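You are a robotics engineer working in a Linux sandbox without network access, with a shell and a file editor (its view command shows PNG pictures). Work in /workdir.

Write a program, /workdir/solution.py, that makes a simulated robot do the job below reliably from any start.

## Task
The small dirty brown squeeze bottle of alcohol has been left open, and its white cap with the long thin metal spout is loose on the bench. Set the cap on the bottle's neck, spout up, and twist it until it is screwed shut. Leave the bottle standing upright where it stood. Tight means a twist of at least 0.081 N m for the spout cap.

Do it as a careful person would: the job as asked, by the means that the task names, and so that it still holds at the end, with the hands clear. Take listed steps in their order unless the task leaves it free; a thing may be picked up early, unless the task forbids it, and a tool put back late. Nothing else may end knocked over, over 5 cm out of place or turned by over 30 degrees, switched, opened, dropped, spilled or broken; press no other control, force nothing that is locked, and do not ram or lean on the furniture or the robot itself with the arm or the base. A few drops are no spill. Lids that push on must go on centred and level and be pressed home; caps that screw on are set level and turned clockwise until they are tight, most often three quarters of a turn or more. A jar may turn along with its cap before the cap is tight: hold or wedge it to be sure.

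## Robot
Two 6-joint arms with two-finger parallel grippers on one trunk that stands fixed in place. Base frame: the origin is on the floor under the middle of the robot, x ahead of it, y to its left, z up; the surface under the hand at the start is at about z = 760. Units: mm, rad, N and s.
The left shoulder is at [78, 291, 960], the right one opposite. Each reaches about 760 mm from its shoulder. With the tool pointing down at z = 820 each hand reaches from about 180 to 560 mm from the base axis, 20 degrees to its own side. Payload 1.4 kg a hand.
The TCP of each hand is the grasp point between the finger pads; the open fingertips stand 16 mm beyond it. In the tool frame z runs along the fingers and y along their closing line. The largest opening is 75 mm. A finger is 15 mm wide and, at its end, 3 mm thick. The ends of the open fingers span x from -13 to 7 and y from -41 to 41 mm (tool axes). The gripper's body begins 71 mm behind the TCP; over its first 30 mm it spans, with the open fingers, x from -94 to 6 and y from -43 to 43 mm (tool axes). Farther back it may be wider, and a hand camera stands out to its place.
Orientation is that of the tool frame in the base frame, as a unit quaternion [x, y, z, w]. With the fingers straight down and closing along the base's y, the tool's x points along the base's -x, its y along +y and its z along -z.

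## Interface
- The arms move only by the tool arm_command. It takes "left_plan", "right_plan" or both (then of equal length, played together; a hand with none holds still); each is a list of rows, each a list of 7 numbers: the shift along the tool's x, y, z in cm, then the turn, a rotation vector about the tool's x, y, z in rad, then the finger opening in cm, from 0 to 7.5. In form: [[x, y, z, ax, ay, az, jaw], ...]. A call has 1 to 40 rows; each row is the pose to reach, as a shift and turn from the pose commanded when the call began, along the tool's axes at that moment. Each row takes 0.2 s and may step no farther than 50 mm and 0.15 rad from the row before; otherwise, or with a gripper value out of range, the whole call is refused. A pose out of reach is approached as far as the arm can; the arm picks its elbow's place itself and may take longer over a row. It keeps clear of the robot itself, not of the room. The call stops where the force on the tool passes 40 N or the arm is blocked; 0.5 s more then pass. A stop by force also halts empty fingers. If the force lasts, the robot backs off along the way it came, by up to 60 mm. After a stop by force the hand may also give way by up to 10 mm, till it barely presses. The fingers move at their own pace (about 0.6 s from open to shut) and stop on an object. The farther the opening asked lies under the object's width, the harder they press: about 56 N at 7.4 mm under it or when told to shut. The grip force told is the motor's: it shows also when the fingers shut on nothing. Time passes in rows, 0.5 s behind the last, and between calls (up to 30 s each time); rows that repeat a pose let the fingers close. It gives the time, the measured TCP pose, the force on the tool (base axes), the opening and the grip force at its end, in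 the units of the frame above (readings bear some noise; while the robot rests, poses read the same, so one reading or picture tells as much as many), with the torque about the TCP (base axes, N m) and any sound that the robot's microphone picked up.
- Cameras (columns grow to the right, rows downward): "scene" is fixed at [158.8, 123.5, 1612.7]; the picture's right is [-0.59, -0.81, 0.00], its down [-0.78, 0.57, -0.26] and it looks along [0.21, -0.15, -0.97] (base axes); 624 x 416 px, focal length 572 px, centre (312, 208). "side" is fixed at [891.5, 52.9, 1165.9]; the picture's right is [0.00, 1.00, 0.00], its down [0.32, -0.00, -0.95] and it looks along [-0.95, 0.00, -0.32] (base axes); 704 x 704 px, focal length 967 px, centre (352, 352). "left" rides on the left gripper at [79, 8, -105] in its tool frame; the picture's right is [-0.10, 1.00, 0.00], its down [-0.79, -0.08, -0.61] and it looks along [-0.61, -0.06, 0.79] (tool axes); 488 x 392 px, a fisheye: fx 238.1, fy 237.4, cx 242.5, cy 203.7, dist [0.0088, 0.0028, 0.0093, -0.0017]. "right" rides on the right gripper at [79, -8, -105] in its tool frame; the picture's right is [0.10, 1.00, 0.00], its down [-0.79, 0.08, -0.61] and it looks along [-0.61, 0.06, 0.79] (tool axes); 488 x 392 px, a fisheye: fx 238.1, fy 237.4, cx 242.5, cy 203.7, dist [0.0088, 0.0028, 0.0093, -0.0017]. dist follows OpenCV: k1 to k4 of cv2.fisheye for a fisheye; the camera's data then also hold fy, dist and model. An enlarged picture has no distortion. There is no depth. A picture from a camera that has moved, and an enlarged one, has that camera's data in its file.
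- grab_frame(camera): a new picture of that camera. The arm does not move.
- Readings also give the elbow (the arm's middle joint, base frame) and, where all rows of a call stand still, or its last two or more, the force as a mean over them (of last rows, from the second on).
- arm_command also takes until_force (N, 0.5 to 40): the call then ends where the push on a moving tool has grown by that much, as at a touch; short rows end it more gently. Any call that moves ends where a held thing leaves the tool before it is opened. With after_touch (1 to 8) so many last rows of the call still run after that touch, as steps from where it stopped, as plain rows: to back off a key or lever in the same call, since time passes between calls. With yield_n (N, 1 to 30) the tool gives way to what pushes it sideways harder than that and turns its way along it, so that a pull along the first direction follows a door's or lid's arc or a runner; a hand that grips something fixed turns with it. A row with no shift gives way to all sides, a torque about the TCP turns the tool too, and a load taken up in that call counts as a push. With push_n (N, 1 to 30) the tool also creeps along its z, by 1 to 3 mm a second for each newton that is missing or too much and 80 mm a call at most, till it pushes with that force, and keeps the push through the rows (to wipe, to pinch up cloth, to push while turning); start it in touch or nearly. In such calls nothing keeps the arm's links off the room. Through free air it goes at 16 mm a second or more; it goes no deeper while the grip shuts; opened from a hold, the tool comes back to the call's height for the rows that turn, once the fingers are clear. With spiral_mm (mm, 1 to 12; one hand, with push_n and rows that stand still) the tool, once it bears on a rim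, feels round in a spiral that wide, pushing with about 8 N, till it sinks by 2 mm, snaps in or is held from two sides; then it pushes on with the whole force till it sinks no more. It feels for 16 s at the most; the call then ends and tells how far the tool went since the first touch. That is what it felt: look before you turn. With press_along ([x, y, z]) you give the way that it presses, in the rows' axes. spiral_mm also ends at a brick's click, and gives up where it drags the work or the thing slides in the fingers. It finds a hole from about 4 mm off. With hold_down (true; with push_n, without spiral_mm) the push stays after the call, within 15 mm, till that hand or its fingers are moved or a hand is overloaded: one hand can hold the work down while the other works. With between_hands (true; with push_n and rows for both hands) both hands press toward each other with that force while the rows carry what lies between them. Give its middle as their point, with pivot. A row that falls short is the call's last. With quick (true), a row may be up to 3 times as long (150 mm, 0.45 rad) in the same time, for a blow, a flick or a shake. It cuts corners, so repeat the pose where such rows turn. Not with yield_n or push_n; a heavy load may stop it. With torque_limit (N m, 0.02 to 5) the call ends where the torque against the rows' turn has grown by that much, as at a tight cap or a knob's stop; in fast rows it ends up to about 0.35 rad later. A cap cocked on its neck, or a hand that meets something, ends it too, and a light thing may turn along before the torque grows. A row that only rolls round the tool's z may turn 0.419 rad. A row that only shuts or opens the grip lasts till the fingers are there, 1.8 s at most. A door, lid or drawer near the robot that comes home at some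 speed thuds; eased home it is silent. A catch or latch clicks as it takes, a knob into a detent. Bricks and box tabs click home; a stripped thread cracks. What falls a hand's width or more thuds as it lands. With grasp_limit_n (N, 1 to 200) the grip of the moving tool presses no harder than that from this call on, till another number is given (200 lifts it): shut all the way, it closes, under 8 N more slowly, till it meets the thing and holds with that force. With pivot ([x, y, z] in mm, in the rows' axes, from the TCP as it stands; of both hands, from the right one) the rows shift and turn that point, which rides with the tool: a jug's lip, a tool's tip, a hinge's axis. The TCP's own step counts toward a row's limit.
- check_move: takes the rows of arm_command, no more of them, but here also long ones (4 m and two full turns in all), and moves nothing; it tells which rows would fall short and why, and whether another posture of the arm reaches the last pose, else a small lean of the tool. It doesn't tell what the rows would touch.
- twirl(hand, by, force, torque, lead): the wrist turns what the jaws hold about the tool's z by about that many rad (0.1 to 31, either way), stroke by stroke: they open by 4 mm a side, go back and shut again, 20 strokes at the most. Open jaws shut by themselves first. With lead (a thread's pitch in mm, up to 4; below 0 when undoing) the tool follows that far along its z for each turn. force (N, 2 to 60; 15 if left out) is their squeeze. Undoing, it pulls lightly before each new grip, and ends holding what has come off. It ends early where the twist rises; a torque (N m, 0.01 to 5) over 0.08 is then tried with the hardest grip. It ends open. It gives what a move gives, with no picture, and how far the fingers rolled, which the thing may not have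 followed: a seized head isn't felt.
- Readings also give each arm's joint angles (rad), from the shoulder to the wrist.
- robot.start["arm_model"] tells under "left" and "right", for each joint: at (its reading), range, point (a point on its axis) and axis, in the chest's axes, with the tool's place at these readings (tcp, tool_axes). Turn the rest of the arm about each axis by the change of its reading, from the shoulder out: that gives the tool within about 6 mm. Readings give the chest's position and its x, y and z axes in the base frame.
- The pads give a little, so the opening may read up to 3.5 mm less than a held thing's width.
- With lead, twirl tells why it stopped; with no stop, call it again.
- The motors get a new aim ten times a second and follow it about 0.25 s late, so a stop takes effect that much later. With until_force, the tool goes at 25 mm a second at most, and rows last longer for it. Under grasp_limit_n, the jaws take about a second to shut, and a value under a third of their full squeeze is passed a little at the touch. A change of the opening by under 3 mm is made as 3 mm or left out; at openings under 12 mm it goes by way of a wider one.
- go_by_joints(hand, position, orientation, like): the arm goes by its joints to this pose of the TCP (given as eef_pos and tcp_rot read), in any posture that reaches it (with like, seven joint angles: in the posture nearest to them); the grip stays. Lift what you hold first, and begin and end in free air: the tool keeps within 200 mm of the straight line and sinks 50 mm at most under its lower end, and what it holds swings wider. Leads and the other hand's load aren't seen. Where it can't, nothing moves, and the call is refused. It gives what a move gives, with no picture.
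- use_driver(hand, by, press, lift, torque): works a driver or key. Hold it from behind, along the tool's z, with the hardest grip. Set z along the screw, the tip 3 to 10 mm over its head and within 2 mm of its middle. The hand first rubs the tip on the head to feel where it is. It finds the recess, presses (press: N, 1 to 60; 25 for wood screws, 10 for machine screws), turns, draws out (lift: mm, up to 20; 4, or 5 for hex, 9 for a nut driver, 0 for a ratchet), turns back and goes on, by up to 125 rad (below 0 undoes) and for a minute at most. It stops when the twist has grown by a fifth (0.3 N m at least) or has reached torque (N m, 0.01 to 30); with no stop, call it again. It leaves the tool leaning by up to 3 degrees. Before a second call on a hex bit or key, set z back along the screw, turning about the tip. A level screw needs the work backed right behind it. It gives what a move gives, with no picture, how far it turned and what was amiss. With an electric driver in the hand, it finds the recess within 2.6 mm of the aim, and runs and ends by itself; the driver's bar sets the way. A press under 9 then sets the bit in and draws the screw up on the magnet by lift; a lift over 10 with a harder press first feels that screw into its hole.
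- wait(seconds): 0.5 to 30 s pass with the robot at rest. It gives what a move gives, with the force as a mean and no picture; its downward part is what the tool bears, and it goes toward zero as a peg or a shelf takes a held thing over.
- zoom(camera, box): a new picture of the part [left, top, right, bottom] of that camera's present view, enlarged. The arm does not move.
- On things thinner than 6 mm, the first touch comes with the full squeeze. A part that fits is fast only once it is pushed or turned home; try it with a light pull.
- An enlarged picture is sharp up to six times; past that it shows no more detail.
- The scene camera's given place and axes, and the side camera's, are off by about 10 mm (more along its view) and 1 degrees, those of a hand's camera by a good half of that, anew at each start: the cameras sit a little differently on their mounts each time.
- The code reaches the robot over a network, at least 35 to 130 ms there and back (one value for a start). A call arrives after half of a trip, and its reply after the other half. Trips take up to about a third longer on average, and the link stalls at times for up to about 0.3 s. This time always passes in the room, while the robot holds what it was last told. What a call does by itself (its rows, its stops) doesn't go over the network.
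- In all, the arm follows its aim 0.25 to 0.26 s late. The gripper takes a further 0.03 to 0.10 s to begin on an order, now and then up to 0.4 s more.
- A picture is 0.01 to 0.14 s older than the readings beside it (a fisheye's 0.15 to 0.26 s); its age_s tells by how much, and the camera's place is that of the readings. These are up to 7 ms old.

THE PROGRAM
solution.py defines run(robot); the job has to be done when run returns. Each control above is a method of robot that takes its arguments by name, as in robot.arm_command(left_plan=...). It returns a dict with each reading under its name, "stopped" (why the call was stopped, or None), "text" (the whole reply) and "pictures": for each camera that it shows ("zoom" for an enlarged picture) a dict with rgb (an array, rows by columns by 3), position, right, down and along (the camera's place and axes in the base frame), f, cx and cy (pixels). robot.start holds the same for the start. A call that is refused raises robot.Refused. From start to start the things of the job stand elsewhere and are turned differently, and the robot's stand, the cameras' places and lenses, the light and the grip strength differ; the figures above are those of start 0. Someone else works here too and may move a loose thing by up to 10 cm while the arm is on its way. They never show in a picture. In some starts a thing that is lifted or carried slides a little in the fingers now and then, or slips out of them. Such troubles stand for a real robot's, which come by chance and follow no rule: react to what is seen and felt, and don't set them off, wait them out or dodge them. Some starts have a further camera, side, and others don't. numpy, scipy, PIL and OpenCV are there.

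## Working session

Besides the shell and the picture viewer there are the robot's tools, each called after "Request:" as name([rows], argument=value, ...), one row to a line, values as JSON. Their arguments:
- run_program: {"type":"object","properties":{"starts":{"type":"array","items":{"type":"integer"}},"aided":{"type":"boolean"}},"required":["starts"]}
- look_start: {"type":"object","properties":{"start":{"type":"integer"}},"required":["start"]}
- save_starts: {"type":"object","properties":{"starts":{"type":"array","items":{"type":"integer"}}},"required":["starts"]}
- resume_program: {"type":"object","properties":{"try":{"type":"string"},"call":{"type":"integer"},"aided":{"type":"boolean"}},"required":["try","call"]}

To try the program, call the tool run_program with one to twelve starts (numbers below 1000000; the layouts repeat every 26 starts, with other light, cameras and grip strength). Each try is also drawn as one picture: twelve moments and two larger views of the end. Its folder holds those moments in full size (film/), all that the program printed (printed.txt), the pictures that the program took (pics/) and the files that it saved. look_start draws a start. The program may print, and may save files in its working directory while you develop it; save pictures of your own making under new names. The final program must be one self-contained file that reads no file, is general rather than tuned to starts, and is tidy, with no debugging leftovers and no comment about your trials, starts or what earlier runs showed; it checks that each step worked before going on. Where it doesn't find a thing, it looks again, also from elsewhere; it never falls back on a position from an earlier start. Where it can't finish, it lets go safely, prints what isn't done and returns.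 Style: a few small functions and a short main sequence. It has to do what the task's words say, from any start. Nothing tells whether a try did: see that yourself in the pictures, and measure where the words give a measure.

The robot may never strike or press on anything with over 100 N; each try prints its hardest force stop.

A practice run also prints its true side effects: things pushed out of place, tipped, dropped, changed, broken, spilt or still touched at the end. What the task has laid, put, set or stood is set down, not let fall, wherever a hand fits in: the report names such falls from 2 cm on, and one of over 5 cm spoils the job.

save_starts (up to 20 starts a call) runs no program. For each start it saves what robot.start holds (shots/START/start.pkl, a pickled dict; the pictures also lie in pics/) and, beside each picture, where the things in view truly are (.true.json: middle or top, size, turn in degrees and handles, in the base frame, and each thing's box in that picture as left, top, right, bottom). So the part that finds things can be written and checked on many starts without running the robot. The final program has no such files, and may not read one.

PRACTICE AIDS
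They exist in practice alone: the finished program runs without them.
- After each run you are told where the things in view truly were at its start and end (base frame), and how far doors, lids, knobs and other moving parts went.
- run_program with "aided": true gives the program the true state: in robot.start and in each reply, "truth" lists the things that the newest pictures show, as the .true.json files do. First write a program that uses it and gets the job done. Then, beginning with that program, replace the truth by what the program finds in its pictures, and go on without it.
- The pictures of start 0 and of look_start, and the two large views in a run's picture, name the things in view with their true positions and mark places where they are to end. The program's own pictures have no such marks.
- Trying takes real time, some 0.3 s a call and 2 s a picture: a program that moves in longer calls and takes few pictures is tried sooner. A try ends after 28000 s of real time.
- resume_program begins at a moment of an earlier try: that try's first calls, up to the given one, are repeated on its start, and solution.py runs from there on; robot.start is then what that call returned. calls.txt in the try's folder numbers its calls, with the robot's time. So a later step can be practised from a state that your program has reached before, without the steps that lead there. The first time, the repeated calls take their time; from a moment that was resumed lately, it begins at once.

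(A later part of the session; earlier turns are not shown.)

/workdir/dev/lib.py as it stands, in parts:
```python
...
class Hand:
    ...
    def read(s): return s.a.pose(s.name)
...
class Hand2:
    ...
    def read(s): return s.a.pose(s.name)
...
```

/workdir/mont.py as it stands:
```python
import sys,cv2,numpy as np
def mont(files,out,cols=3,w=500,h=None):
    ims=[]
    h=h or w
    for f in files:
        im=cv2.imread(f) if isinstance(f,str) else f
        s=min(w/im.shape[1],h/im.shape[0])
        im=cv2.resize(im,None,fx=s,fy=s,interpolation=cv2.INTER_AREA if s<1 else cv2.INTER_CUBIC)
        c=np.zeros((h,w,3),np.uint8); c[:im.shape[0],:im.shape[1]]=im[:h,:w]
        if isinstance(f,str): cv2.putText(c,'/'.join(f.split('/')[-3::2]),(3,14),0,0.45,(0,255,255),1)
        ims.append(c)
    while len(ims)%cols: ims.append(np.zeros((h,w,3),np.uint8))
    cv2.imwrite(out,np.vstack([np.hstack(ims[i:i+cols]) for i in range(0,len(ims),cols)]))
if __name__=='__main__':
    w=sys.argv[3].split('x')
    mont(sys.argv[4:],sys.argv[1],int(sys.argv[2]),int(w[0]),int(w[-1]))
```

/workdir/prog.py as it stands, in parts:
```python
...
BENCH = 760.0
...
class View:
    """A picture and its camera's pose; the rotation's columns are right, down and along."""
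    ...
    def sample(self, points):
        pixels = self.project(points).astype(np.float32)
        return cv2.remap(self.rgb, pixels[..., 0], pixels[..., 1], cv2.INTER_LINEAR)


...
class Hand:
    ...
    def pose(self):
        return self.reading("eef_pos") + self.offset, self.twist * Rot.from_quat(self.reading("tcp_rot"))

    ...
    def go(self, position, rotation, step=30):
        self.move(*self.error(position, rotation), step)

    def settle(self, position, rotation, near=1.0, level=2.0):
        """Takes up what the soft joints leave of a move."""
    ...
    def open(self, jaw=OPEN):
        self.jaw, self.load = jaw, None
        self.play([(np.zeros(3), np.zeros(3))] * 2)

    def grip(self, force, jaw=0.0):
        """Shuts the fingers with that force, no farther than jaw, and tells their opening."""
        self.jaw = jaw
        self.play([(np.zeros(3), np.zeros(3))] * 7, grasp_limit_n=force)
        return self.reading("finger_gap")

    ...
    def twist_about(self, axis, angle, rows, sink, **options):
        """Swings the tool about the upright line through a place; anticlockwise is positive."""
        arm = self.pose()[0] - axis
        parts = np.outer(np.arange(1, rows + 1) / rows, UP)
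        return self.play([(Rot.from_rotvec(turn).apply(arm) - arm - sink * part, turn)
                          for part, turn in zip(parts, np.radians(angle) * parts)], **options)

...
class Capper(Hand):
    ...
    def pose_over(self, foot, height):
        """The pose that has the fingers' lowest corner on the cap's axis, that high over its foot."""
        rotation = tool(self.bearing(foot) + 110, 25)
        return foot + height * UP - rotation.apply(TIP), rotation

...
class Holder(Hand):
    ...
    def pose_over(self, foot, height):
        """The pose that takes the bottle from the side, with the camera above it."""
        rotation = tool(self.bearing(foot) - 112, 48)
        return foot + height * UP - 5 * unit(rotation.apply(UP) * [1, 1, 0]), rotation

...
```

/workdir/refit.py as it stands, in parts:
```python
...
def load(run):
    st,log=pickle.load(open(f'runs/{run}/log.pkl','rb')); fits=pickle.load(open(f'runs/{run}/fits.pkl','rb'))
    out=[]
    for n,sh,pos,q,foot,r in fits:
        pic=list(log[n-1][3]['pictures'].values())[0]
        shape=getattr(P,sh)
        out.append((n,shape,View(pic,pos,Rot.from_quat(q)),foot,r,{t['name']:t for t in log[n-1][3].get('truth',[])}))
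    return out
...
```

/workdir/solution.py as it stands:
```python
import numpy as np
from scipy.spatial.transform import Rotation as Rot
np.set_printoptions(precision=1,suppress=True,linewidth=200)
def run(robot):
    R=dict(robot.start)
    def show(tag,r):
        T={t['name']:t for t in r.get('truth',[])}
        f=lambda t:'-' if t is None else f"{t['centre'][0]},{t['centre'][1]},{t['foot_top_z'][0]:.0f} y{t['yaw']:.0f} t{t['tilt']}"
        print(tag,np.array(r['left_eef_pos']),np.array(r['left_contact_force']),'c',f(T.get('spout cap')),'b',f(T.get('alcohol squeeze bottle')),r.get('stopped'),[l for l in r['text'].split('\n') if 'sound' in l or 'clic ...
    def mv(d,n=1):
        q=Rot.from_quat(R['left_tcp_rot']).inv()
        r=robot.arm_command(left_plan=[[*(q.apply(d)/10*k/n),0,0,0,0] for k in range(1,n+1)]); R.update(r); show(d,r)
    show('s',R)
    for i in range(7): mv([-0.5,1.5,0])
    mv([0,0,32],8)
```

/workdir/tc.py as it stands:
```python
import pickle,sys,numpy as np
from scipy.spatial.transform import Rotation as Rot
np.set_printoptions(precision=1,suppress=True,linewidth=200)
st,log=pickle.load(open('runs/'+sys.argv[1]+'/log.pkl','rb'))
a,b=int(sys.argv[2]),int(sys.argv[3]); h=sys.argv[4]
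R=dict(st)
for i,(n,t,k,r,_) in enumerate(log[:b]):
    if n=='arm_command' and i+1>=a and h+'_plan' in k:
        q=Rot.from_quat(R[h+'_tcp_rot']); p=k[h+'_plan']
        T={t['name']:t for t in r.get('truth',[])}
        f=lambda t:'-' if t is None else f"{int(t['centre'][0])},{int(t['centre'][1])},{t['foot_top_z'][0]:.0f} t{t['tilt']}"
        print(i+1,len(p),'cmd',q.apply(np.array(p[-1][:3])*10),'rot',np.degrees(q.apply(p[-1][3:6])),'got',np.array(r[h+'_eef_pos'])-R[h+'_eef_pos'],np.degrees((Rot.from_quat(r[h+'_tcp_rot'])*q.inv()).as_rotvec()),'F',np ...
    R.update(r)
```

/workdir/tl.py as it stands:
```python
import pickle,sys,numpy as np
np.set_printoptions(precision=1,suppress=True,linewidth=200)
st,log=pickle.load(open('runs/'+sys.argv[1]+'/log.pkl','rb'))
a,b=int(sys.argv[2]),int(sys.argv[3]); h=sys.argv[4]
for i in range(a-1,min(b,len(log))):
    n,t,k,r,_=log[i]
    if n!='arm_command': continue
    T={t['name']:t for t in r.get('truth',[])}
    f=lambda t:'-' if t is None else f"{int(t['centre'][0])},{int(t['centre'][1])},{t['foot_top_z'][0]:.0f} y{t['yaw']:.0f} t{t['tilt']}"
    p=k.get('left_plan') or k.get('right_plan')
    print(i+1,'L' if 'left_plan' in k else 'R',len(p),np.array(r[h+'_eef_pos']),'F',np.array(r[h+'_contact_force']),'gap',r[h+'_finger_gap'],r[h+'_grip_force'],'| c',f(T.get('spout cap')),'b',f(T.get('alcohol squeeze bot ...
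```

View /workdir/v/m.png

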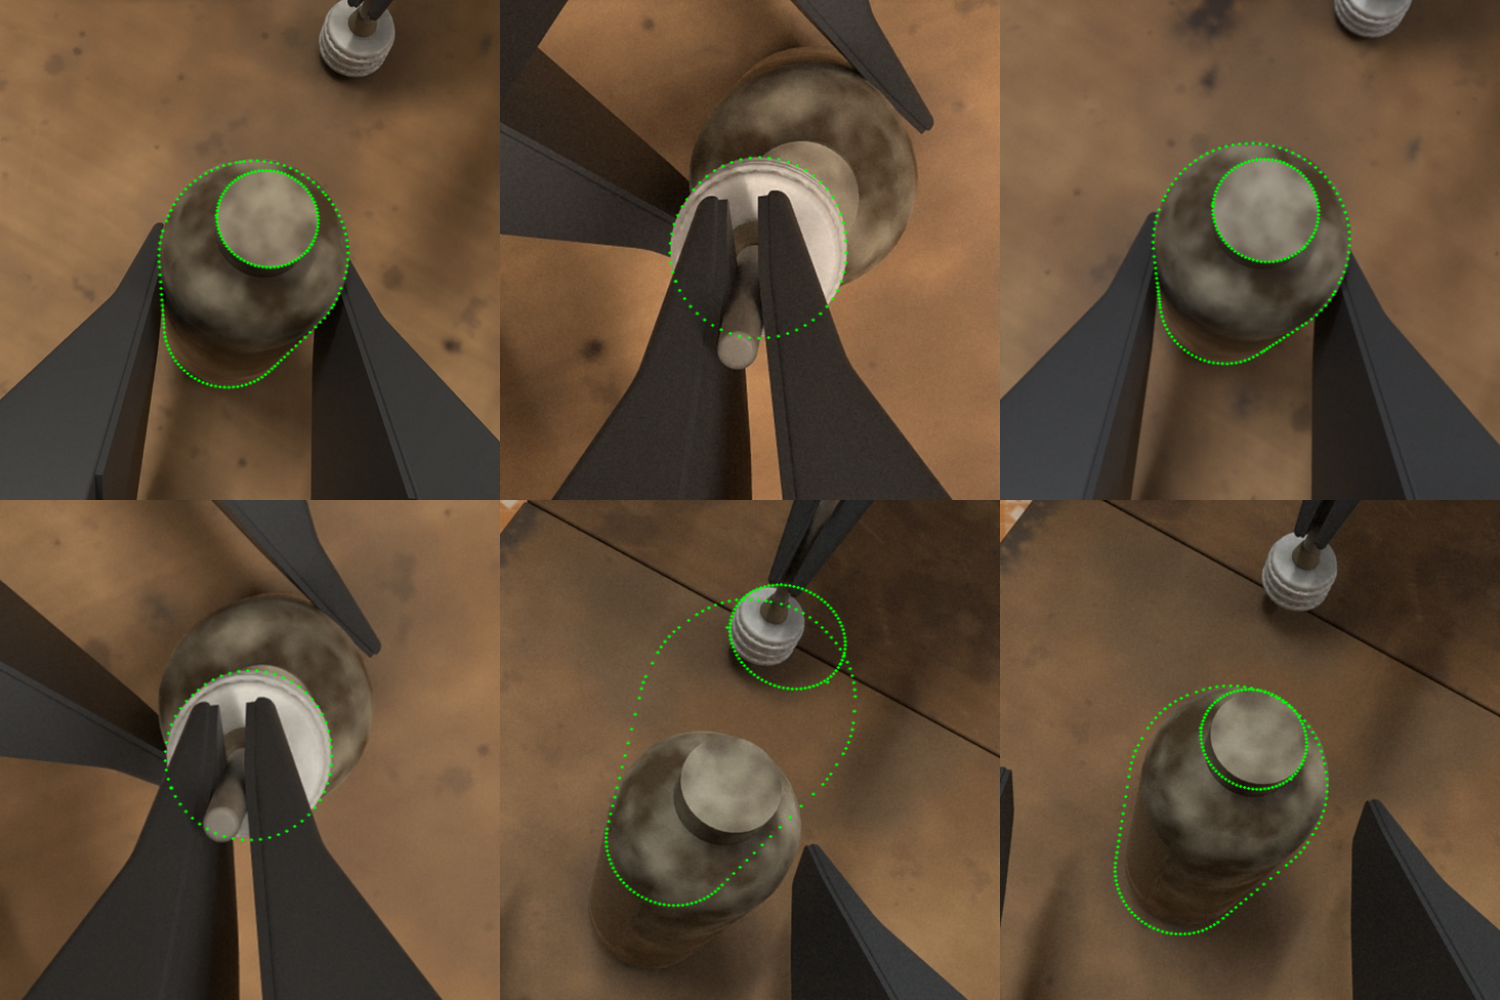

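```bash
cd /workdir; grep -E "look" runs/023_start29/trace.txt | head -24 | cut -c1-120; head -14 runs/023_start27/trace.txt | cut -c1-160; cat > t22.py <<'E'
import sys,pickle
from refit import *
ims=[]
for run,ns in (('023_start27',(3,6,14)),('023_start29',(3,6,84))):
    st,log=pickle.load(open(f'runs/{run}/log.pkl','rb'))
    for n in ns:
        ims.append(cv2.resize(list(log[n-1][3]['pictures'].values())[0]['rgb'][:,:,::-1],(520,420)))
cv2.imwrite('v/m.png',np.vstack([np.hstack(ims[:3]),np.hstack(ims[3:])]))
E
python t22.py
```

```text
[6] look l True dp [15.9  1.2 -4.6] dq [2.  4.2 2.1]
[10] look r True dp [-2.1 -3.9 -1.1] dq [-0.1 -9.1  1.1]
[14] look l True dp [17.5  2.8 -7. ] dq [2.4 4.  2.1]
[17] look l True dp [16.   0.8 -5.9] dq [2.8 4.3 1.8]
[26] look l True dp [17.7  1.9 -6.6] dq [2.5 4.5 1.9]
[42] look r True dp [-3.4 -6.9 -0.6] dq [-1.1 -8.6  1.6]
[45] look r True dp [-4.2 -7.  -0.4] dq [-0.8 -8.9  1.3]
[56] look r True dp [-5.8 -5.3 -1. ] dq [-0.9 -8.6  1.6]
[69] look r True dp [-3.7 -4.  -2.3] dq [ 1.3 -9.3  0.9]
[84] look r True dp [-5.8 -2.2 -2.7] dq [ 1.3 -8.9  1.4]
[87] look l True dp [18.1 -5.  -3.6] dq [-0.4  5.1  1.8]
[116] look l True dp [15.4  2.5 -5.8] dq [2.1 4.  2.2]
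[120] look r True dp [-2.4 -4.1 -2.1] dq [ 0.1 -9.   1.4]
[124] look l True dp [16.2 -3.8 -3.2] dq [0.1 4.6 2. ]
[127] look l True dp [17.  -6.7 -2.5] dq [-0.2  4.7  1.6]
[132] look l True dp [17.9 -6.4 -2.7] dq [-0.3  4.9  1.6]
[143] look r True dp [-3.7 -3.  -3.5] dq [ 1.2 -9.1  1.1]
[146] look r True dp [-3.2 -3.  -3.1] dq [ 1.2 -9.   1.1]
[152] look r True dp [-5.1 -2.2 -2.7] dq [ 1.3 -8.9  1.5]
[159] look r True dp [-4.  -3.6 -3.5] dq [ 1.1 -8.7  1.4]
[166] look r True dp [-2.8 -3.7 -2.2] dq [ 1.2 -8.9  1. ]
[174] look r True dp [-3.2 -3.9 -2.4] dq [ 1.4 -8.9  1.1]
[180] look l True dp [17.2 -1.  -3.7] dq [1.3 4.6 2. ]
[186] look l True dp [17.3 -0.7 -4.4] dq [1.4 4.7 2. ]
[0] ===== survey 
[5] fit Fingertips [  3.5  -0.7 -11.7] 0.54
[5] mount left n=2 [ 76.5   8.1 -93.6]
[6] look l False dp [0. 0. 0.] dq [0. 0. 0.]
[9] fit Fingertips [ 2.2 -3.4 -0.5] 0.71
[9] mount right n=2 [  77.8   -4.3 -104.4]
[10] look r True dp [-13.9  -3.4  -2.7] dq [-0.3 -0.2 -0.4]
[11] ===== take_cap | cap 360,-40,760 y90 t0 bot 415,-72,760 y49 t0 s-0.0
[12] fit CAP [345.8 -40.1 760. ] d=[-0.2 -0.6  0. ] s=0.70 | cap 360,-40,760 y90 t0 bot 415,-72,760 y49 t0 s-0.0
[12] find cap [345.8 -40.1 760. ]
[14] look l False dp [0. 0. 0.] dq [0. 0. 0.]
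[14] FAILED the left camera does not know the bench | cap 360,-40,760 y90 t0 bot 415,-72,760 y49 t0 s-0.0
[14] ===== let_go | cap 360,-40,760 y90 t0 bot 415,-72,760 y49 t0 s-0.0
[19] ===== survey | cap 360,-40,760 y90 t0 bot 415,-72,760 y49 t0 s-0.0
```

View /workdir/v/m.png

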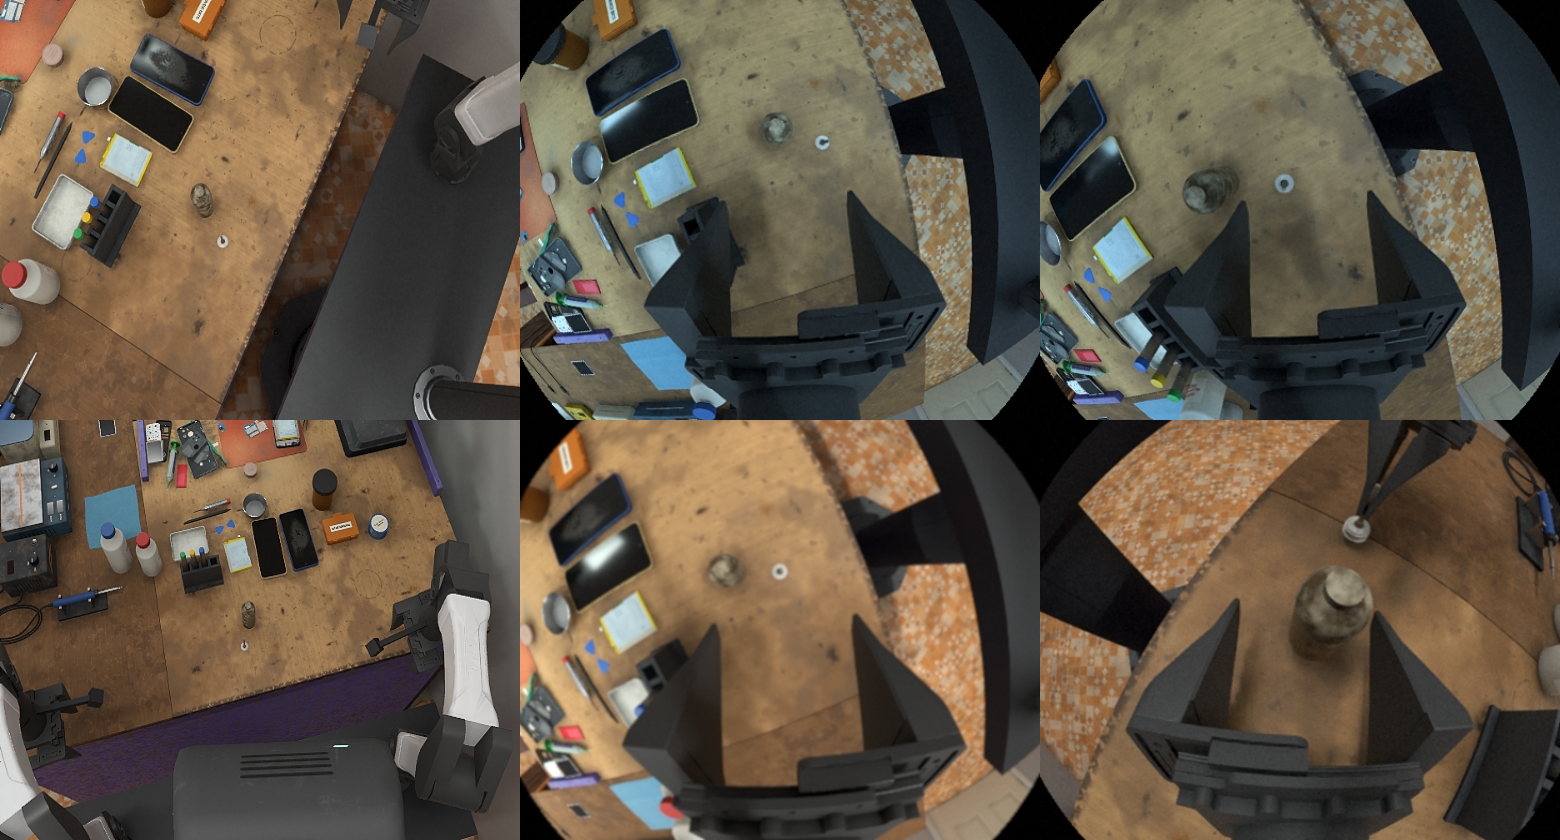

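```bash
cd /workdir; python tc.py 023_start29 57 85 right | cut -c1-190; sed -n '/^\[56\]/,/^\[85\]/p' runs/023_start29/trace.txt | cut -c1-170
```

```text
58 1 cmd [ 1.9 -1.2 -0.6] rot [-0.  -0.6 -0.2] got [2.6 0.  0.7] [ 0.1 -0.7  0.2] F [-1.7  1.8 -1. ] | c 391,155,776 t3 b 464,-64,760 t0
59 1 cmd [-0.2 -1.2 -0.8] rot [-0.1  0.  -0.4] got [ 1.6 -1.  -0.5] [ 0.1 -0.6 -0.5] F [ 8.9  0.6 -3.7] | c 391,155,776 t3 b 464,-64,760 t0
60 1 cmd [-1.4 -0.3 -0.2] rot [-0.2  0.5  0. ] got [-2.7 -1.1 -0.6] [-0.4  0.6  0.1] F [ 2.1  0.7 -2.1] | c 391,155,776 t3 b 464,-64,760 t0
61 1 cmd [ 0.8  0.5 -0.1] rot [ 0.1 -0.  -0.1] got [ 1.3 -0.1 -0.4] [ 0.1 -0.2 -0.2] F [ 2.   0.9 -1.5] | c 391,155,776 t3 b 464,-64,760 t0
62 2 cmd [0. 0. 0.] rot [0. 0. 0.] got [0.2 0.  0.1] [ 0.  -0.  -0.1] F [ 3.6  0.3 -1.7] | c 391,155,776 t3 b 464,-64,760 t0
63 7 cmd [0. 0. 0.] rot [0. 0. 0.] got [ 0.3 -0.5  0.7] [-0.2  0.1 -0.1] F [ 3.1 -0.8 -0.7] | c 391,155,776 t3 b 464,-64,760 t0
64 2 cmd [ 2.4 -0.3 15.8] rot [0. 0. 0.] got [-1.6 -0.6  8.9] [-0.1  0.8  0. ] F [-0.9 -0.4 -2.6] | c 391,155,776 t3 b 462,-65,769 t1
65 6 cmd [-14.4  37.1   3.6] rot [ 0.8 -0.3  4.8] got [-9.1 32.6 11.4] [ 0.3 -1.3  4.4] F [-2.  -0.4 -0.7] | c 391,156,776 t3 b 455,-37,763 t1
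66 6 cmd [-17.1  36.6  -4.1] rot [0.9 0.1 4.7] got [-17.6  36.1  -0.7] [ 0.7 -0.6  4.8] F [-3.4 -1.3  0.5] | c 391,156,776 t3 b 438,0,761 t1
67 6 cmd [-17.   36.7  -3.6] rot [1.  0.6 4.7] got [-15.1  36.7  -1.3] [1.4 0.4 4.6] F [-5.  -2.2  2.3] | c 391,156,776 t3 b 422,38,760 t2
68 5 cmd [-15.   27.2  -3.1] rot [0.4 0.6 3.6] got [-14.4  30.    0.5] [0.8 0.5 3.8] F [-10.4  -3.2   3.8] | c 391,156,776 t3 b 407,68,760 t1
70 1 cmd [-2.1 -3.6 -1.6] rot [0. 0. 0.] got [-0.6 -0.2  0.1] [ 0.7 -0.1 -0.1] F [4.9 1.6 1.9] | c 391,156,776 t3 b 406,68,760 t1
71 1 cmd [-1.9 -3.8 -1.6] rot [0. 0. 0.] got [-0.4 -1.3 -0.1] [0.7 0.1 0.1] F [5.7 3.1 0.9] | c 391,156,776 t3 b 404,68,760 t2
72 1 cmd [-1.6 -3.5 -1.7] rot [0. 0. 0.] got [-1.1 -2.6  0.1] [ 0.9 -0.2  0.1] F [5.  3.3 1.4] | c 391,156,776 t3 b 402,67,760 t2
73 1 cmd [-1.1 -2.6 -1.8] rot [0. 0. 0.] got [-2.  -1.9 -0.4] [0.3 0.1 0. ] F [6.  2.7 1. ] | c 391,156,776 t3 b 400,65,760 t2
74 1 cmd [-0.  -1.8 -2. ] rot [0. 0. 0.] got [-0.2 -0.7  0.2] [0.2 0.  0.1] F [3.5 2.6 1.1] | c 391,156,776 t3 b 400,64,760 t3
75 1 cmd [ 0.1 -1.5 -2. ] rot [0. 0. 0.] got [ 0.  -0.3  0. ] [ 0.1 -0.1  0. ] F [2.3 1.6 2.8] | c 391,156,776 t3 b 400,64,760 t3
76 1 cmd [ 0.  -1.4 -2. ] rot [0. 0. 0.] got [ 0.2 -1.7 -0.2] [0.2 0.1 0.1] F [-2.7  1.2  3.8] | c 391,156,776 t3 b 400,62,760 t3
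77 1 cmd [ 0.  -0.7 -2. ] rot [0. 0. 0.] got [ 0.1 -0.4  0.2] [0. 0. 0.] F [-1.3  1.   2.4] | c 391,156,776 t3 b 400,62,760 t3
78 1 cmd [-0.  -0.5 -2. ] rot [0. 0. 0.] got [-0.1 -0.1  0. ] [ 0.1 -0.  -0.1] F [1.4 1.7 3.6] | c 391,156,776 t3 b 400,62,760 t3
79 1 cmd [-0.  -0.5 -2. ] rot [0. 0. 0.] got [-0.2  0.  -0.1] [-0.  -0.   0.1] F [-2.6  1.9  4. ] | c 391,156,776 t3 b 399,62,760 t3
80 1 cmd [ 0.1 -0.4 -2. ] rot [0. 0. 0.] got [ 0.1 -0.3  0.2] [ 0.4  0.1 -0. ] F [3.1 1.4 3.4] | c 391,156,776 t3 b 400,61,760 t3
81 1 cmd [ 0.1 -0.5 -2. ] rot [0. 0. 0.] got [ 0.2 -0.5 -0.3] [ 0.1 -0.1  0. ] F [-0.3  0.9  5.3] | c 391,156,776 t3 b 400,61,760 t3
82 1 cmd [-0.1 -0.3 -2. ] rot [0. 0. 0.] got [ 0.4 -0.3 -0.2] [ 0.2  0.2 -0.1] F [-1.3  1.1  5.6] | c 391,156,776 t3 b 400,61,760 t3
83 2 cmd [0. 0. 0.] rot [0. 0. 0.] got [ -4.6  -6.3 -21.2] [-3.2  0.5  0.1] F [-1.7  0.9  1.8] | c 391,156,776 t3 b 402,62,760 t0
[56] look r True dp [-5.8 -5.3 -1. ] dq [-0.9 -8.6  1.6]
[57] fit BOTTLE [473.3 -74.8 760. ] d=[ 0.1  0.1 -1.7] s=0.50 | cap 391,155,776 y113 t3 bot 464,-64,760 y-161 t0 s-0.0
[61] settle r n=4 e=[-0.3  0.7  0.5]
[63] grip r 32.5 7.7 | cap 391,155,776 y113 t3 bot 464,-64,760 y-160 t0 s2.1
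[63] ===== steady_bottle | cap 391,155,776 y113 t3 bot 464,-64,760 y-160 t0 s2.1
[68] carry r n=5 e=[0.8 3.7 8.9] | cap 391,156,776 y113 t3 bot 407,68,760 y-139 t1 s1.4
[69] look r True dp [-3.7 -4.  -2.3] dq [ 1.3 -9.3  0.9]
[82] lower r n=13 e=[-0.3  0.4 18. ] F=[-1.3  1.1  5.6] | cap 391,156,776 y113 t3 bot 400,61,760 y-138 t3 s1.3
[84] look r True dp [-5.8 -2.2 -2.7] dq [ 1.3 -8.9  1.4]
[85] fit BOTTLE [409.8  66.5 777. ] d=[-2.8 10.  -1.1] s=0.27 | cap 391,156,776 y113 t3 bot 402,62,760 y-144 t0 s-0.0
```

```bash
cd /workdir; cat > t23.py <<'E'
import sys,pickle,glob
from refit import *
rows=[]
x,y=np.meshgrid(np.arange(200,700,2.),np.arange(-450,300,2.)); pts=np.dstack([x,y,np.full_like(x,BENCH)])
def stats(pic):
    rgb=View(pic).sample(pts); w=rgb.shape[1]
    c=np.log(cv2.GaussianBlur(rgb.astype(np.float32)+1,(0,0),1.5))
    band=c[:,w//3:-w//3][rgb[:,w//3:-w//3].min(2)>0]
    return np.percentile(band[:,0]-band[:,2],[50,75,90]),np.percentile(band[:,0]-band[:,1],[50,75,90]),np.exp(np.percentile(band[:,0],75))
np.set_printoptions(precision=2)
for d in sorted(glob.glob('runs/023*')+glob.glob('runs/022*')):
    st,log=pickle.load(open(d+'/log.pkl','rb'))
    for cam in ('scene','left','right'):
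        S=[stats(r['pictures'][cam]) for n,t,k,r,_ in log[:200] if t=='g'+cam]
        A=np.array([s[0] for s in S]);B=np.array([s[1] for s in S])
        print(d[9:],cam[0],'rb50 %.2f'%A[:,0].min(),'rb75 %.2f-%.2f'%(A[:,1].min(),A[:,1].max()),'rg75 %.2f-%.2f'%(B[:,1].min(),B[:,1].max()),'r %.0f'%min(s[2] for s in S),end=' | ')
    print()
E
python t23.py | sed 's/| start[0-9]*/|/g'
```

```text
start13 s rb50 0.64 rb75 0.65-0.66 rg75 0.28-0.28 r 173 | l rb50 0.16 rb75 0.64-0.67 rg75 0.27-0.29 r 86 | r rb50 0.58 rb75 0.65-0.67 rg75 0.28-0.30 r 111 | 
start14 s rb50 0.67 rb75 0.69-0.70 rg75 0.32-0.32 r 150 | l rb50 0.23 rb75 0.70-0.72 rg75 0.33-0.35 r 85 | r rb50 0.64 rb75 0.69-0.75 rg75 0.33-0.36 r 107 | 
start5 s rb50 0.62 rb75 0.64-0.64 rg75 0.26-0.27 r 185 | l rb50 0.16 rb75 0.64-0.69 rg75 0.26-0.30 r 85 | r rb50 0.59 rb75 0.64-0.70 rg75 0.26-0.29 r 128 | 
start9 s rb50 0.57 rb75 0.60-0.62 rg75 0.25-0.26 r 161 | l rb50 0.61 rb75 0.62-0.64 rg75 0.25-0.28 r 162 | r rb50 0.55 rb75 0.63-0.68 rg75 0.27-0.30 r 109 | 
start17 s rb50 0.63 rb75 0.66-0.68 rg75 0.28-0.30 r 151 | l rb50 0.13 rb75 0.60-0.65 rg75 0.27-0.28 r 94 | r rb50 0.67 rb75 0.75-0.78 rg75 0.33-0.35 r 96 | 
start19 s rb50 0.59 rb75 0.62-0.63 rg75 0.27-0.27 r 190 | l rb50 0.15 rb75 0.59-0.70 rg75 0.25-0.30 r 80 | r rb50 0.52 rb75 0.59-0.65 rg75 0.25-0.29 r 101 | 
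start20 s rb50 0.63 rb75 0.65-0.65 rg75 0.26-0.26 r 173 | l rb50 0.25 rb75 0.68-0.71 rg75 0.29-0.33 r 121 | r rb50 0.56 rb75 0.60-0.65 rg75 0.25-0.27 r 137 | 
start21 s rb50 0.63 rb75 0.65-0.66 rg75 0.27-0.28 r 158 | l rb50 0.12 rb75 0.62-0.69 rg75 0.26-0.30 r 76 | r rb50 0.57 rb75 0.63-0.68 rg75 0.27-0.29 r 118 | 
start23 s rb50 0.64 rb75 0.66-0.66 rg75 0.27-0.27 r 182 | l rb50 0.28 rb75 0.65-0.67 rg75 0.26-0.28 r 149 | r rb50 0.73 rb75 0.77-0.83 rg75 0.30-0.33 r 141 | 
start24 s rb50 0.60 rb75 0.62-0.64 rg75 0.26-0.27 r 166 | l rb50 0.17 rb75 0.66-0.70 rg75 0.27-0.29 r 57 | r rb50 0.58 rb75 0.64-0.68 rg75 0.29-0.33 r 108 | 
start25 s rb50 0.68 rb75 0.71-0.73 rg75 0.29-0.30 r 176 | l rb50 0.22 rb75 0.70-0.73 rg75 0.29-0.32 r 90 | r rb50 0.69 rb75 0.76-0.80 rg75 0.32-0.34 r 111 | 
start26 s rb50 0.70 rb75 0.72-0.73 rg75 0.30-0.31 r 155 | l rb50 0.28 rb75 0.74-0.79 rg75 0.32-0.35 r 102 | r rb50 0.62 rb75 0.69-0.75 rg75 0.29-0.32 r 102 | 
start27 s rb50 0.63 rb75 0.65-0.66 rg75 0.28-0.28 r 164 | l rb50 0.25 rb75 0.29-0.30 rg75 0.04-0.06 r 107 | r rb50 0.43 rb75 0.49-0.49 rg75 0.18-0.18 r 108 | 
start28 s rb50 0.66 rb75 0.70-0.70 rg75 0.32-0.33 r 193 | l rb50 0.24 rb75 0.54-0.56 rg75 0.20-0.21 r 121 | r rb50 0.60 rb75 0.67-0.71 rg75 0.30-0.33 r 125 | 
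start29 s rb50 0.63 rb75 0.65-0.67 rg75 0.27-0.29 r 148 | l rb50 0.12 rb75 0.59-0.68 rg75 0.24-0.29 r 101 | r rb50 0.52 rb75 0.63-0.67 rg75 0.26-0.29 r 94 | 
start30 s rb50 0.67 rb75 0.68-0.68 rg75 0.29-0.29 r 170 | l rb50 0.21 rb75 0.66-0.70 rg75 0.29-0.31 r 106 | r rb50 0.63 rb75 0.69-0.71 rg75 0.30-0.31 r 115 | 
```

```bash
cd /workdir; grep -E "twist|!" runs/023_start30/trace.txt | cut -c1-190; python tl.py 023_start30 156 200 right | awk '$3==14 || $3==7' | cut -c1-200
```

```text
[99] twist False tip [-1.4  2.1 12. ] Tz 0.05 | cap 412,70,847 y69 t1 bot 412,69,760 y14 t0 s2.3
[114] twist False tip [-2.7 -0.8 -3.1] Tz 0.04 | cap 413,71,847 y40 t1 bot 414,71,760 y14 t1 s2.3
[123] twist False tip [-3.5  1.3 -2.6] Tz 0.09 | cap 413,72,849 y10 t1 bot 414,72,762 y14 t1 s2.3
[130] twist False tip [-2.8  0.3 -3. ] Tz 0.08 | cap 413,72,847 y-20 t1 bot 414,72,761 y14 t1 s2.3
[137] twist False tip [-3.4  1.  -3.3] Tz 0.11 | cap 412,73,847 y-49 t1 bot 414,73,761 y14 t1 s2.3
[143] twist False tip [-3.1  1.3 -4.3] Tz 0.05 | cap 412,74,847 y-78 t1 bot 413,73,761 y14 t1 s2.3
[150] twist False tip [-3.   0.9 -3.5] Tz 0.09 | cap 412,74,846 y-107 t1 bot 413,73,761 y14 t1 s2.3
[157] twist False tip [-2.5  1.5 -3.8] Tz 0.06 | cap 412,74,846 y-136 t1 bot 413,73,760 y14 t1 s2.3
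[164]    ! ['stopped in row 11 (right hand): the held thing left the tool; the commanded pose is now the measured one'] | cap 413,74,846 y-157 t1 bot 413,74,761 y13 t1 s2.3
[164] twist False tip [-3.   1.  -4.5] Tz 0.02 | cap 413,74,846 y-157 t1 bot 413,74,761 y13 t1 s2.3
[170]    ! ['stopped in row 7 (right hand): the held thing left the tool; the commanded pose is now the measured one'] | cap 413,75,848 y-169 t0 bot 413,75,763 y13 t1 s2.3
[170] twist False tip [-2.1  1.2 -3.6] Tz 0.07 | cap 413,75,848 y-169 t0 bot 413,75,763 y13 t1 s2.3
[177]    ! ['stopped in row 5 (right hand): the held thing left the tool; the commanded pose is now the measured one'] | cap 414,75,850 y-176 t0 bot 413,75,765 y12 t0 s2.3
[177] twist False tip [-1.2  0.7 -1.8] Tz 0.05 | cap 414,75,850 y-176 t0 bot 413,75,765 y12 t0 s2.3
[185]    ! ['stopped in row 3 (left hand): the torque grew by the amount asked; the commanded pose is now the measured one'] | cap 414,76,851 y-176 t0 bot 413,76,766 y12 t0 s2.2
[185] twist True tip [-1.2  0.2 -2. ] Tz -0.01 | cap 414,76,851 y-176 t0 bot 413,76,766 y12 t0 s2.2
[190]    ! ['stopped in row 3 (left hand): the torque grew by the amount asked; the commanded pose is now the measured one'] | cap 414,76,851 y-177 t1 bot 413,76,766 y10 t0 s2.1
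[190] twist True tip [-0.6 -0.3 -5.8] Tz -0.09 | cap 414,76,851 y-177 t1 bot 413,76,766 y10 t0 s2.1
[198]    ! ['stopped in row 3 (left hand): the torque grew by the amount asked; the commanded pose is now the measured one'] | cap 413,76,853 y-178 t0 bot 412,77,768 y10 t0 s2.3
[198] twist True tip [-0.6  1.4 -2.9] Tz 0.05 | cap 413,76,853 y-178 t0 bot 412,77,768 y10 t0 s2.3
156 L 7 [421.   66.8 815.7] F [-1.9 -0.3  2.2] gap 32.2 7.4 | c 413,73,845 y-106 t1 b 414,73,760 y14 t1
157 L 14 [421.   67.2 816.2] F [-1.  -0.3  2.1] gap 32.2 7.5 | c 412,74,846 y-136 t1 b 413,73,760 y14 t1
163 L 7 [421.   66.9 815.5] F [-0.6  0.5  2.1] gap 32.2 8.1 | c 413,73,845 y-135 t1 b 414,73,760 y14 t1
164 L 14 [421.5  67.8 816.9] F [ 1.4  0.4 -0.3] gap 32.2 7.5 | c 413,74,846 y-157 t1 b 413,74,761 y13 t1
169 L 7 [421.4  67.8 816.7] F [ 0.2 -0.7  0.6] gap 32.2 8.4 | c 413,74,846 y-157 t0 b 413,74,761 y14 t1
170 L 14 [421.7  68.6 818.8] F [-0.7  0.3  0.5] gap 32.2 7.5 | c 413,75,848 y-169 t0 b 413,75,763 y13 t1
176 L 7 [421.9  68.7 818.6] F [0.6 0.4 0.5] gap 32.2 7.7 | c 414,75,848 y-168 t0 b 414,75,763 y13 t0
177 L 14 [421.9  69.5 820.7] F [0.6 0.4 0.1] gap 32.2 7.9 | c 414,75,850 y-176 t0 b 413,75,765 y12 t0
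184 L 7 [421.9  69.6 820.5] F [-1.4 -0.7  0. ] gap 32.2 8.1 | c 414,75,849 y-175 t1 b 413,75,765 y12 t1
185 L 14 [421.8  70.  821.6] F [ 0.3  0.7 -0.6] gap 32.5 8.2 | c 414,76,851 y-176 t0 b 413,76,766 y12 t0
189 L 7 [421.9  70.  821.5] F [ 0.1 -0.9 -0.8] gap 32.2 8.0 | c 414,76,850 y-177 t1 b 413,76,766 y12 t1
190 L 14 [421.9  70.3 822. ] F [ 0.2  0.4 -0.1] gap 32.5 8.0 | c 414,76,851 y-177 t1 b 413,76,766 y10 t0
197 L 7 [421.5  70.5 822.4] F [-0.3 -0.6 -0.4] gap 32.5 8.3 | c 413,76,852 y-178 t0 b 413,76,767 y10 t0
198 L 14 [421.3  70.8 823.7] F [0.3 0.4 0.1] gap 32.2 7.6 | c 413,76,853 y-178 t0 b 412,77,768 y10 t0
```

```bash
cd /workdir; grep -E "look [lr]" runs/023_start30/trace.txt | sed -n '10,14p'; sed -n '/^\[157\]/,/^\[164\]/p' runs/023_start30/trace.txt | cut -c1-150; grep mount runs/023_start30/trace.txt;  grep -E "look [lr]" runs/023_start17/trace.txt | sed -n '10,14p'; grep mount runs/023_start17/trace.txt; grep -B4 -m1 "torque grew" runs/023_start17/trace.txt | cut -c1-150
```

```text
[71] look r True dp [-7.8  7.  -1.7] dq [-0.6 -2.3 -0.7]
[79] look r True dp [-7.1  6.6 -2.3] dq [-0.6 -2.5 -0.7]
[85] look l True dp [-1.3  9.5 -0.3] dq [-0.2  0.6 -0.3]
[89] look l True dp [-1.5  8.6 -0. ] dq [-0.2  0.6 -0.3]
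[209] look r True dp [-7.3  8.1  0.7] dq [-0.7 -2.3 -0.5]
[157] twist False tip [-2.5  1.5 -3.8] Tz 0.06 | cap 412,74,846 y-136 t1 bot 413,73,760 y14 t1 s2.3
[160] fit RAISED_CAP [413.   80.3 846.9] d=[ 0.5 -0.  -0.4] s=0.70 | cap 412,74,845 y-135 t1 bot 413,73,760 y14 t1 s2.2
[162] settle l n=2 e=[ 0.1 -0.2  1.1]
[163] grip l 17.9 25.1 | cap 413,73,845 y-135 t1 bot 414,73,760 y14 t1 s2.2
[164]    ! ['stopped in row 11 (right hand): the held thing left the tool; the commanded pose is now the measured one'] | cap 413,74,846 y-157 t1 bot 
[5] mount left n=2 [  74.7    9.7 -110.4]
[9] mount right n=2 [  92.5  -11.3 -109.1]
[185]    ! ['stopped in row 3 (left hand): the torque grew by the amount asked; the commanded pose is now the measured one'] | cap 414,76,851 y-176 t0 bot 413,76,766 y12 t0 s2.2
[190]    ! ['stopped in row 3 (left hand): the torque grew by the amount asked; the commanded pose is now the measured one'] | cap 414,76,851 y-177 t1 bot 413,76,766 y10 t0 s2.1
[198]    ! ['stopped in row 3 (left hand): the torque grew by the amount asked; the commanded pose is now the measured one'] | cap 413,76,853 y-178 t0 bot 412,77,768 y10 t0 s2.3
[63] look r True dp [ -5.2 -12.9   2.3] dq [ 3.4 -2.3 -1.5]
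[70] look r True dp [ -5.2 -13.2   2.4] dq [ 3.5 -2.3 -1.4]
[76] look l True dp [ -1.8 -10.   -6.1] dq [-0.3 -1.5  1.8]
[80] look l True dp [ -1.4 -10.3  -6. ] dq [-0.2 -1.5  2. ]
[174] look r True dp [ -8.2 -11.3   1.8] dq [ 3.  -2.7 -1.2]
[5] mount left n=2 [  84.5    9.1 -104. ]
[9] mount right n=2 [ 72.9  -4.1 -92.7]
[153]    ! ['stopped in row 3 (left hand): the torque grew by the amount asked; the commanded pose is now the measured one'] | cap 386,67,845 y-167 t0 bot 386,67,761 y129 t0 s-0.0
[159]    ! ['stopped in row 3 (left hand): the torque grew by the amount asked; the commanded pose is now the measured one'] | cap 386,67,846 y-170 t0 bot 386,67,761 y129 t0 s-0.0
[165]    ! ['stopped in row 3 (left hand): the torque grew by the amount asked; the commanded pose is now the measured one'] | cap 386,67,845 y-172 t0 bot 386,67,761 y129 t0 s-0.0
[147] twist False tip [-2.5  1.1 -1.8] Tz 0.18 | cap 386,67,846 y-164 t0 bot 386,67,761 y129 t0 s-0.0
[150] fit RAISED_CAP [385.1  56.7 837. ] d=[-0.5  0.8 -0.4] s=0.75 | cap 386,66,845 y-164 t0 bot 386,66,760 y129 t0 s-0.0
[151] settle l n=1 e=[-0.4  0.4  1.2]
[152] grip l 19.2 24.4 | cap 386,66,845 y-164 t0 bot 386,66,760 y129 t0 s-0.0
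[153]    ! ['stopped in row 3 (left hand): the torque grew by the amount asked; the commanded pose is now the measured one'] | cap 386,67,845 y-167 t0
```

```bash
cd /workdir; cat > dev/exp_tq.py <<'E'

np.set_printoptions(precision=2,suppress=True,linewidth=200)
def run(robot):
    class H(Capper):
        def __init__(s,rig,dp,dq):
            s.rig,s.name,s.side,s.jaw,s.load=rig,'left',1,0.0,None
            s.offset,s.twist=np.array(dp),Rot.from_rotvec(np.radians(dq))
    class G: pass
    rig=G(); rig.robot=robot; rig.readings=robot.start
    if robot.start['right_grip_force']>11: h=H(rig,[-1.4,-10.3,-6],[-0.2,-1.5,2.]); foot=np.array([385.1,56.7,837.])
    else: h=H(rig,[-1.5,8.6,0],[-0.2,0.6,-0.3]); foot=np.array([413,80.3,846.9])
    def tr():
        T={t['name']:t for t in rig.readings.get('truth',[])}
        c,b=T['spout cap'],T['alcohol squeeze bottle']
        return f"cap {c['yaw']} z{c['foot_top_z'][0]} bot {b['yaw']} z{b['foot_top_z'][0]} rel {(c['yaw']-b['yaw'])%360}"
    print(tr())
    for L in (0.03,0.03,0.05,0.05,0.07,0.085,0.10,0.10,0.12,0.15,0.18,0.22):
        q0=h.pose()[1]
        h.twist_about(foot,-20,40,sink=3,torque_limit=L)
        print(L,(rig.readings['stopped'] or '-')[:50],'hand %.1f'%np.degrees((h.pose()[1]*q0.inv()).as_rotvec()[2]),tr(),[l for l in rig.readings['text'].split('\n') if 'sound' in l or 'crack' in l or 'heard' in l])
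        h.open(32); h.go(*h.pose_over(foot,-4)); h.settle(*h.pose_over(foot,-4),near=1.5,level=1.5); h.grip(28)
E
cat prog.py dev/exp_tq.py > solution.py
```

```text
(no output)
```

Request:
resume_program(try="023_start30", call=163, aided=true)

```text
start 30: the program ran to its end; ended at 347 s after 64 calls; force stops 0; side effects: alcohol bottle was pushed out of place; alcohol bottle is still touched; bottle wall is still touched; alcohol bottle/cap is still touched; picture: runs/025_start30/film.png
truly, at the start (base frame, mm): alcohol squeeze bottle middle [519.0, -34.0, 802.0], turned 1.0 degrees; spout cap middle [410.0, 10.0, 782.0], turned 90.0 degrees; bottle side middle [533.0, -34.0, 797.0], slid to -0.0 (shut 0.0, open 5.0); star screwdriver middle [597.0, 74.0, 822.0], turned 90.0 degrees; flat screwdriver middle [597.0, 98.0, 822.0], turned 90.0 degrees; three-wing screwdriver middle [597.0, 122.0, 822.0], turned 90.0 degrees; screwdriver rack middle [595.0, 85.0, 794.0], turned 90.0 degrees
truly, at the end (base frame, mm): alcohol squeeze bottle middle [415.0, 75.0, 809.0], turned 10.0 degrees; spout cap middle [414.0, 73.0, 873.0], turned -178.0 degrees; bottle side middle [427.0, 77.0, 804.0], slid to 2.2 (shut 0.0, open 5.0); screwdriver rack middle [595.0, 85.0, 794.0], turned 90.0 degrees; star screwdriver middle [597.0, 74.0, 822.0], turned 90.0 degrees; flat screwdriver middle [597.0, 98.0, 822.0], turned 90.0 degrees; three-wing screwdriver middle [597.0, 122.0, 822.0], turned 90.0 degrees; replacement battery middle [635.0, -20.0, 762.0], turned 93.0 degrees; parts tray middle [690.0, 105.0, 767.0], turned 90.0 degrees; alcohol refill bottle middle [660.0, 215.0, 817.0], turned 30.0 degrees; customer phone middle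 [632.0, -108.0, 764.0], turned 88.0 degrees; opening pick middle [716.0, 13.0, 761.0], turned -160.0 degrees; opening pick middle [721.0, -21.0, 761.0], turned 130.0 degrees; nylon spudger middle [758.0, 41.0, 762.0], turned 93.0 degrees; customer phone middle [635.0, -195.0, 764.0], turned 92.0 degrees; distilled water bottle middle [690.0, 295.0, 827.0], turned 30.0 degrees
truly, parts that move: bottle side slides from 0 (shut) to 5 (open) mm: -0 at the start, -0 to 2.4 on the way, 2.2 at the end; bit case lid turns from 0 (shut) to 110 (open) degrees: -0 at the start, -0 to -0 on the way, -0 at the end
cap -135.0 z845.0 bot 14.0 z760.0 rel 211.0
0.03 stopped in row 40 (left hand): the torque grew by  hand -18.6 cap -154.0 z846.0 bot 14.0 z761.0 rel 192.0 []
0.03 stopped in row 15 (left hand): the torque grew by  hand -5.6 cap -159.0 z848.0 bot 13.0 z763.0 rel 188.0 []
0.05 stopped in row 8 (left hand): the torque grew by t hand -2.5 cap -161.0 z849.0 bot 13.0 z765.0 rel 186.0 []
0.05 stopped in row 4 (left hand): the torque grew by t hand -0.6 cap -161.0 z850.0 bot 13.0 z765.0 rel 186.0 []
0.07 stopped in row 16 (left hand): the torque grew by  hand -6.2 cap -167.0 z850.0 bot 13.0 z765.0 rel 180.0 []
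0.085 stopped in row 5 (left hand): the torque grew by t hand -0.9 cap -167.0 z851.0 bot 13.0 z766.0 rel 180.0 []
0.1 stopped in row 4 (left hand): the torque grew by t hand -0.3 cap -168.0 z850.0 bot 13.0 z765.0 rel 179.0 []
0.1 stopped in row 4 (left hand): the torque grew by t hand -0.5 cap -168.0 z851.0 bot 13.0 z766.0 rel 179.0 []
0.12 stopped in row 5 (left hand): the torque grew by t hand -0.8 cap -168.0 z851.0 bot 12.0 z767.0 rel 180.0 []
0.15 stopped in row 6 (right hand): the held thing left hand -1.1 cap -168.0 z851.0 bot 12.0 z766.0 rel 180.0 []
0.18 stopped in row 25 (right hand): the held thing lef hand -10.1 cap -178.0 z853.0 bot 10.0 z768.0 rel 172.0 []
0.22 stopped in row 19 (right hand): the held thing lef hand -7.0 cap -179.0 z853.0 bot 9.0 z769.0 rel 172.0 []
```

```bash
cd /workdir; python - <<'E'
s=open('dev/exp_tq.py').read()
s=s.replace("(0.03,0.03,0.05,0.05,0.07,0.085,0.10,0.10,0.12,0.15,0.18,0.22)","(0.03,0.03,0.03,0.05,0.05,0.05,0.07,0.07,0.07,0.09,0.09,0.09,0.12,0.12,0.15,0.15,0.2,0.2,0.25,0.3)")
s=s.replace("    print(tr())\n","    print(tr())\n    rig.readings=robot.arm_command(right_plan=[[0]*7]*7,grasp_limit_n=45)\n")
s=s.replace("h.grip(28)","h.grip(50)")
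s=s.replace(",tr(),[l",",tr(),'Tz',rig.readings['left_torque'][2],rig.readings['right_torque'][2],[l")
s=s.replace("[:50]","[8:44]")
open('dev/exp_tq.py','w').write(s)
E
cat prog.py dev/exp_tq.py > solution.py; grep -E "grip l|twist" runs/023_start17/trace.txt | sed -n '14,19p' | cut -c1-120
```

```text
[134] twist False tip [-1.7  0.6 -2.5] Tz 0.04 | cap 386,66,845 y-107 t1 bot 387,66,760 y129 t1 s-0.0
[139] grip l 18.0 26.2 | cap 387,66,845 y-107 t0 bot 387,66,760 y129 t0 s-0.0
[140] twist False tip [-1.4  0.4 -1.8] Tz 0.07 | cap 387,66,845 y-136 t0 bot 387,66,760 y129 t0 s-0.0
[146] grip l 18.8 25.5 | cap 386,66,845 y-136 t0 bot 387,66,760 y129 t0 s-0.0
[147] twist False tip [-2.5  1.1 -1.8] Tz 0.18 | cap 386,67,846 y-164 t0 bot 386,67,761 y129 t0 s-0.0
[152] grip l 19.2 24.4 | cap 386,66,845 y-164 t0 bot 386,66,760 y129 t0 s-0.0
```

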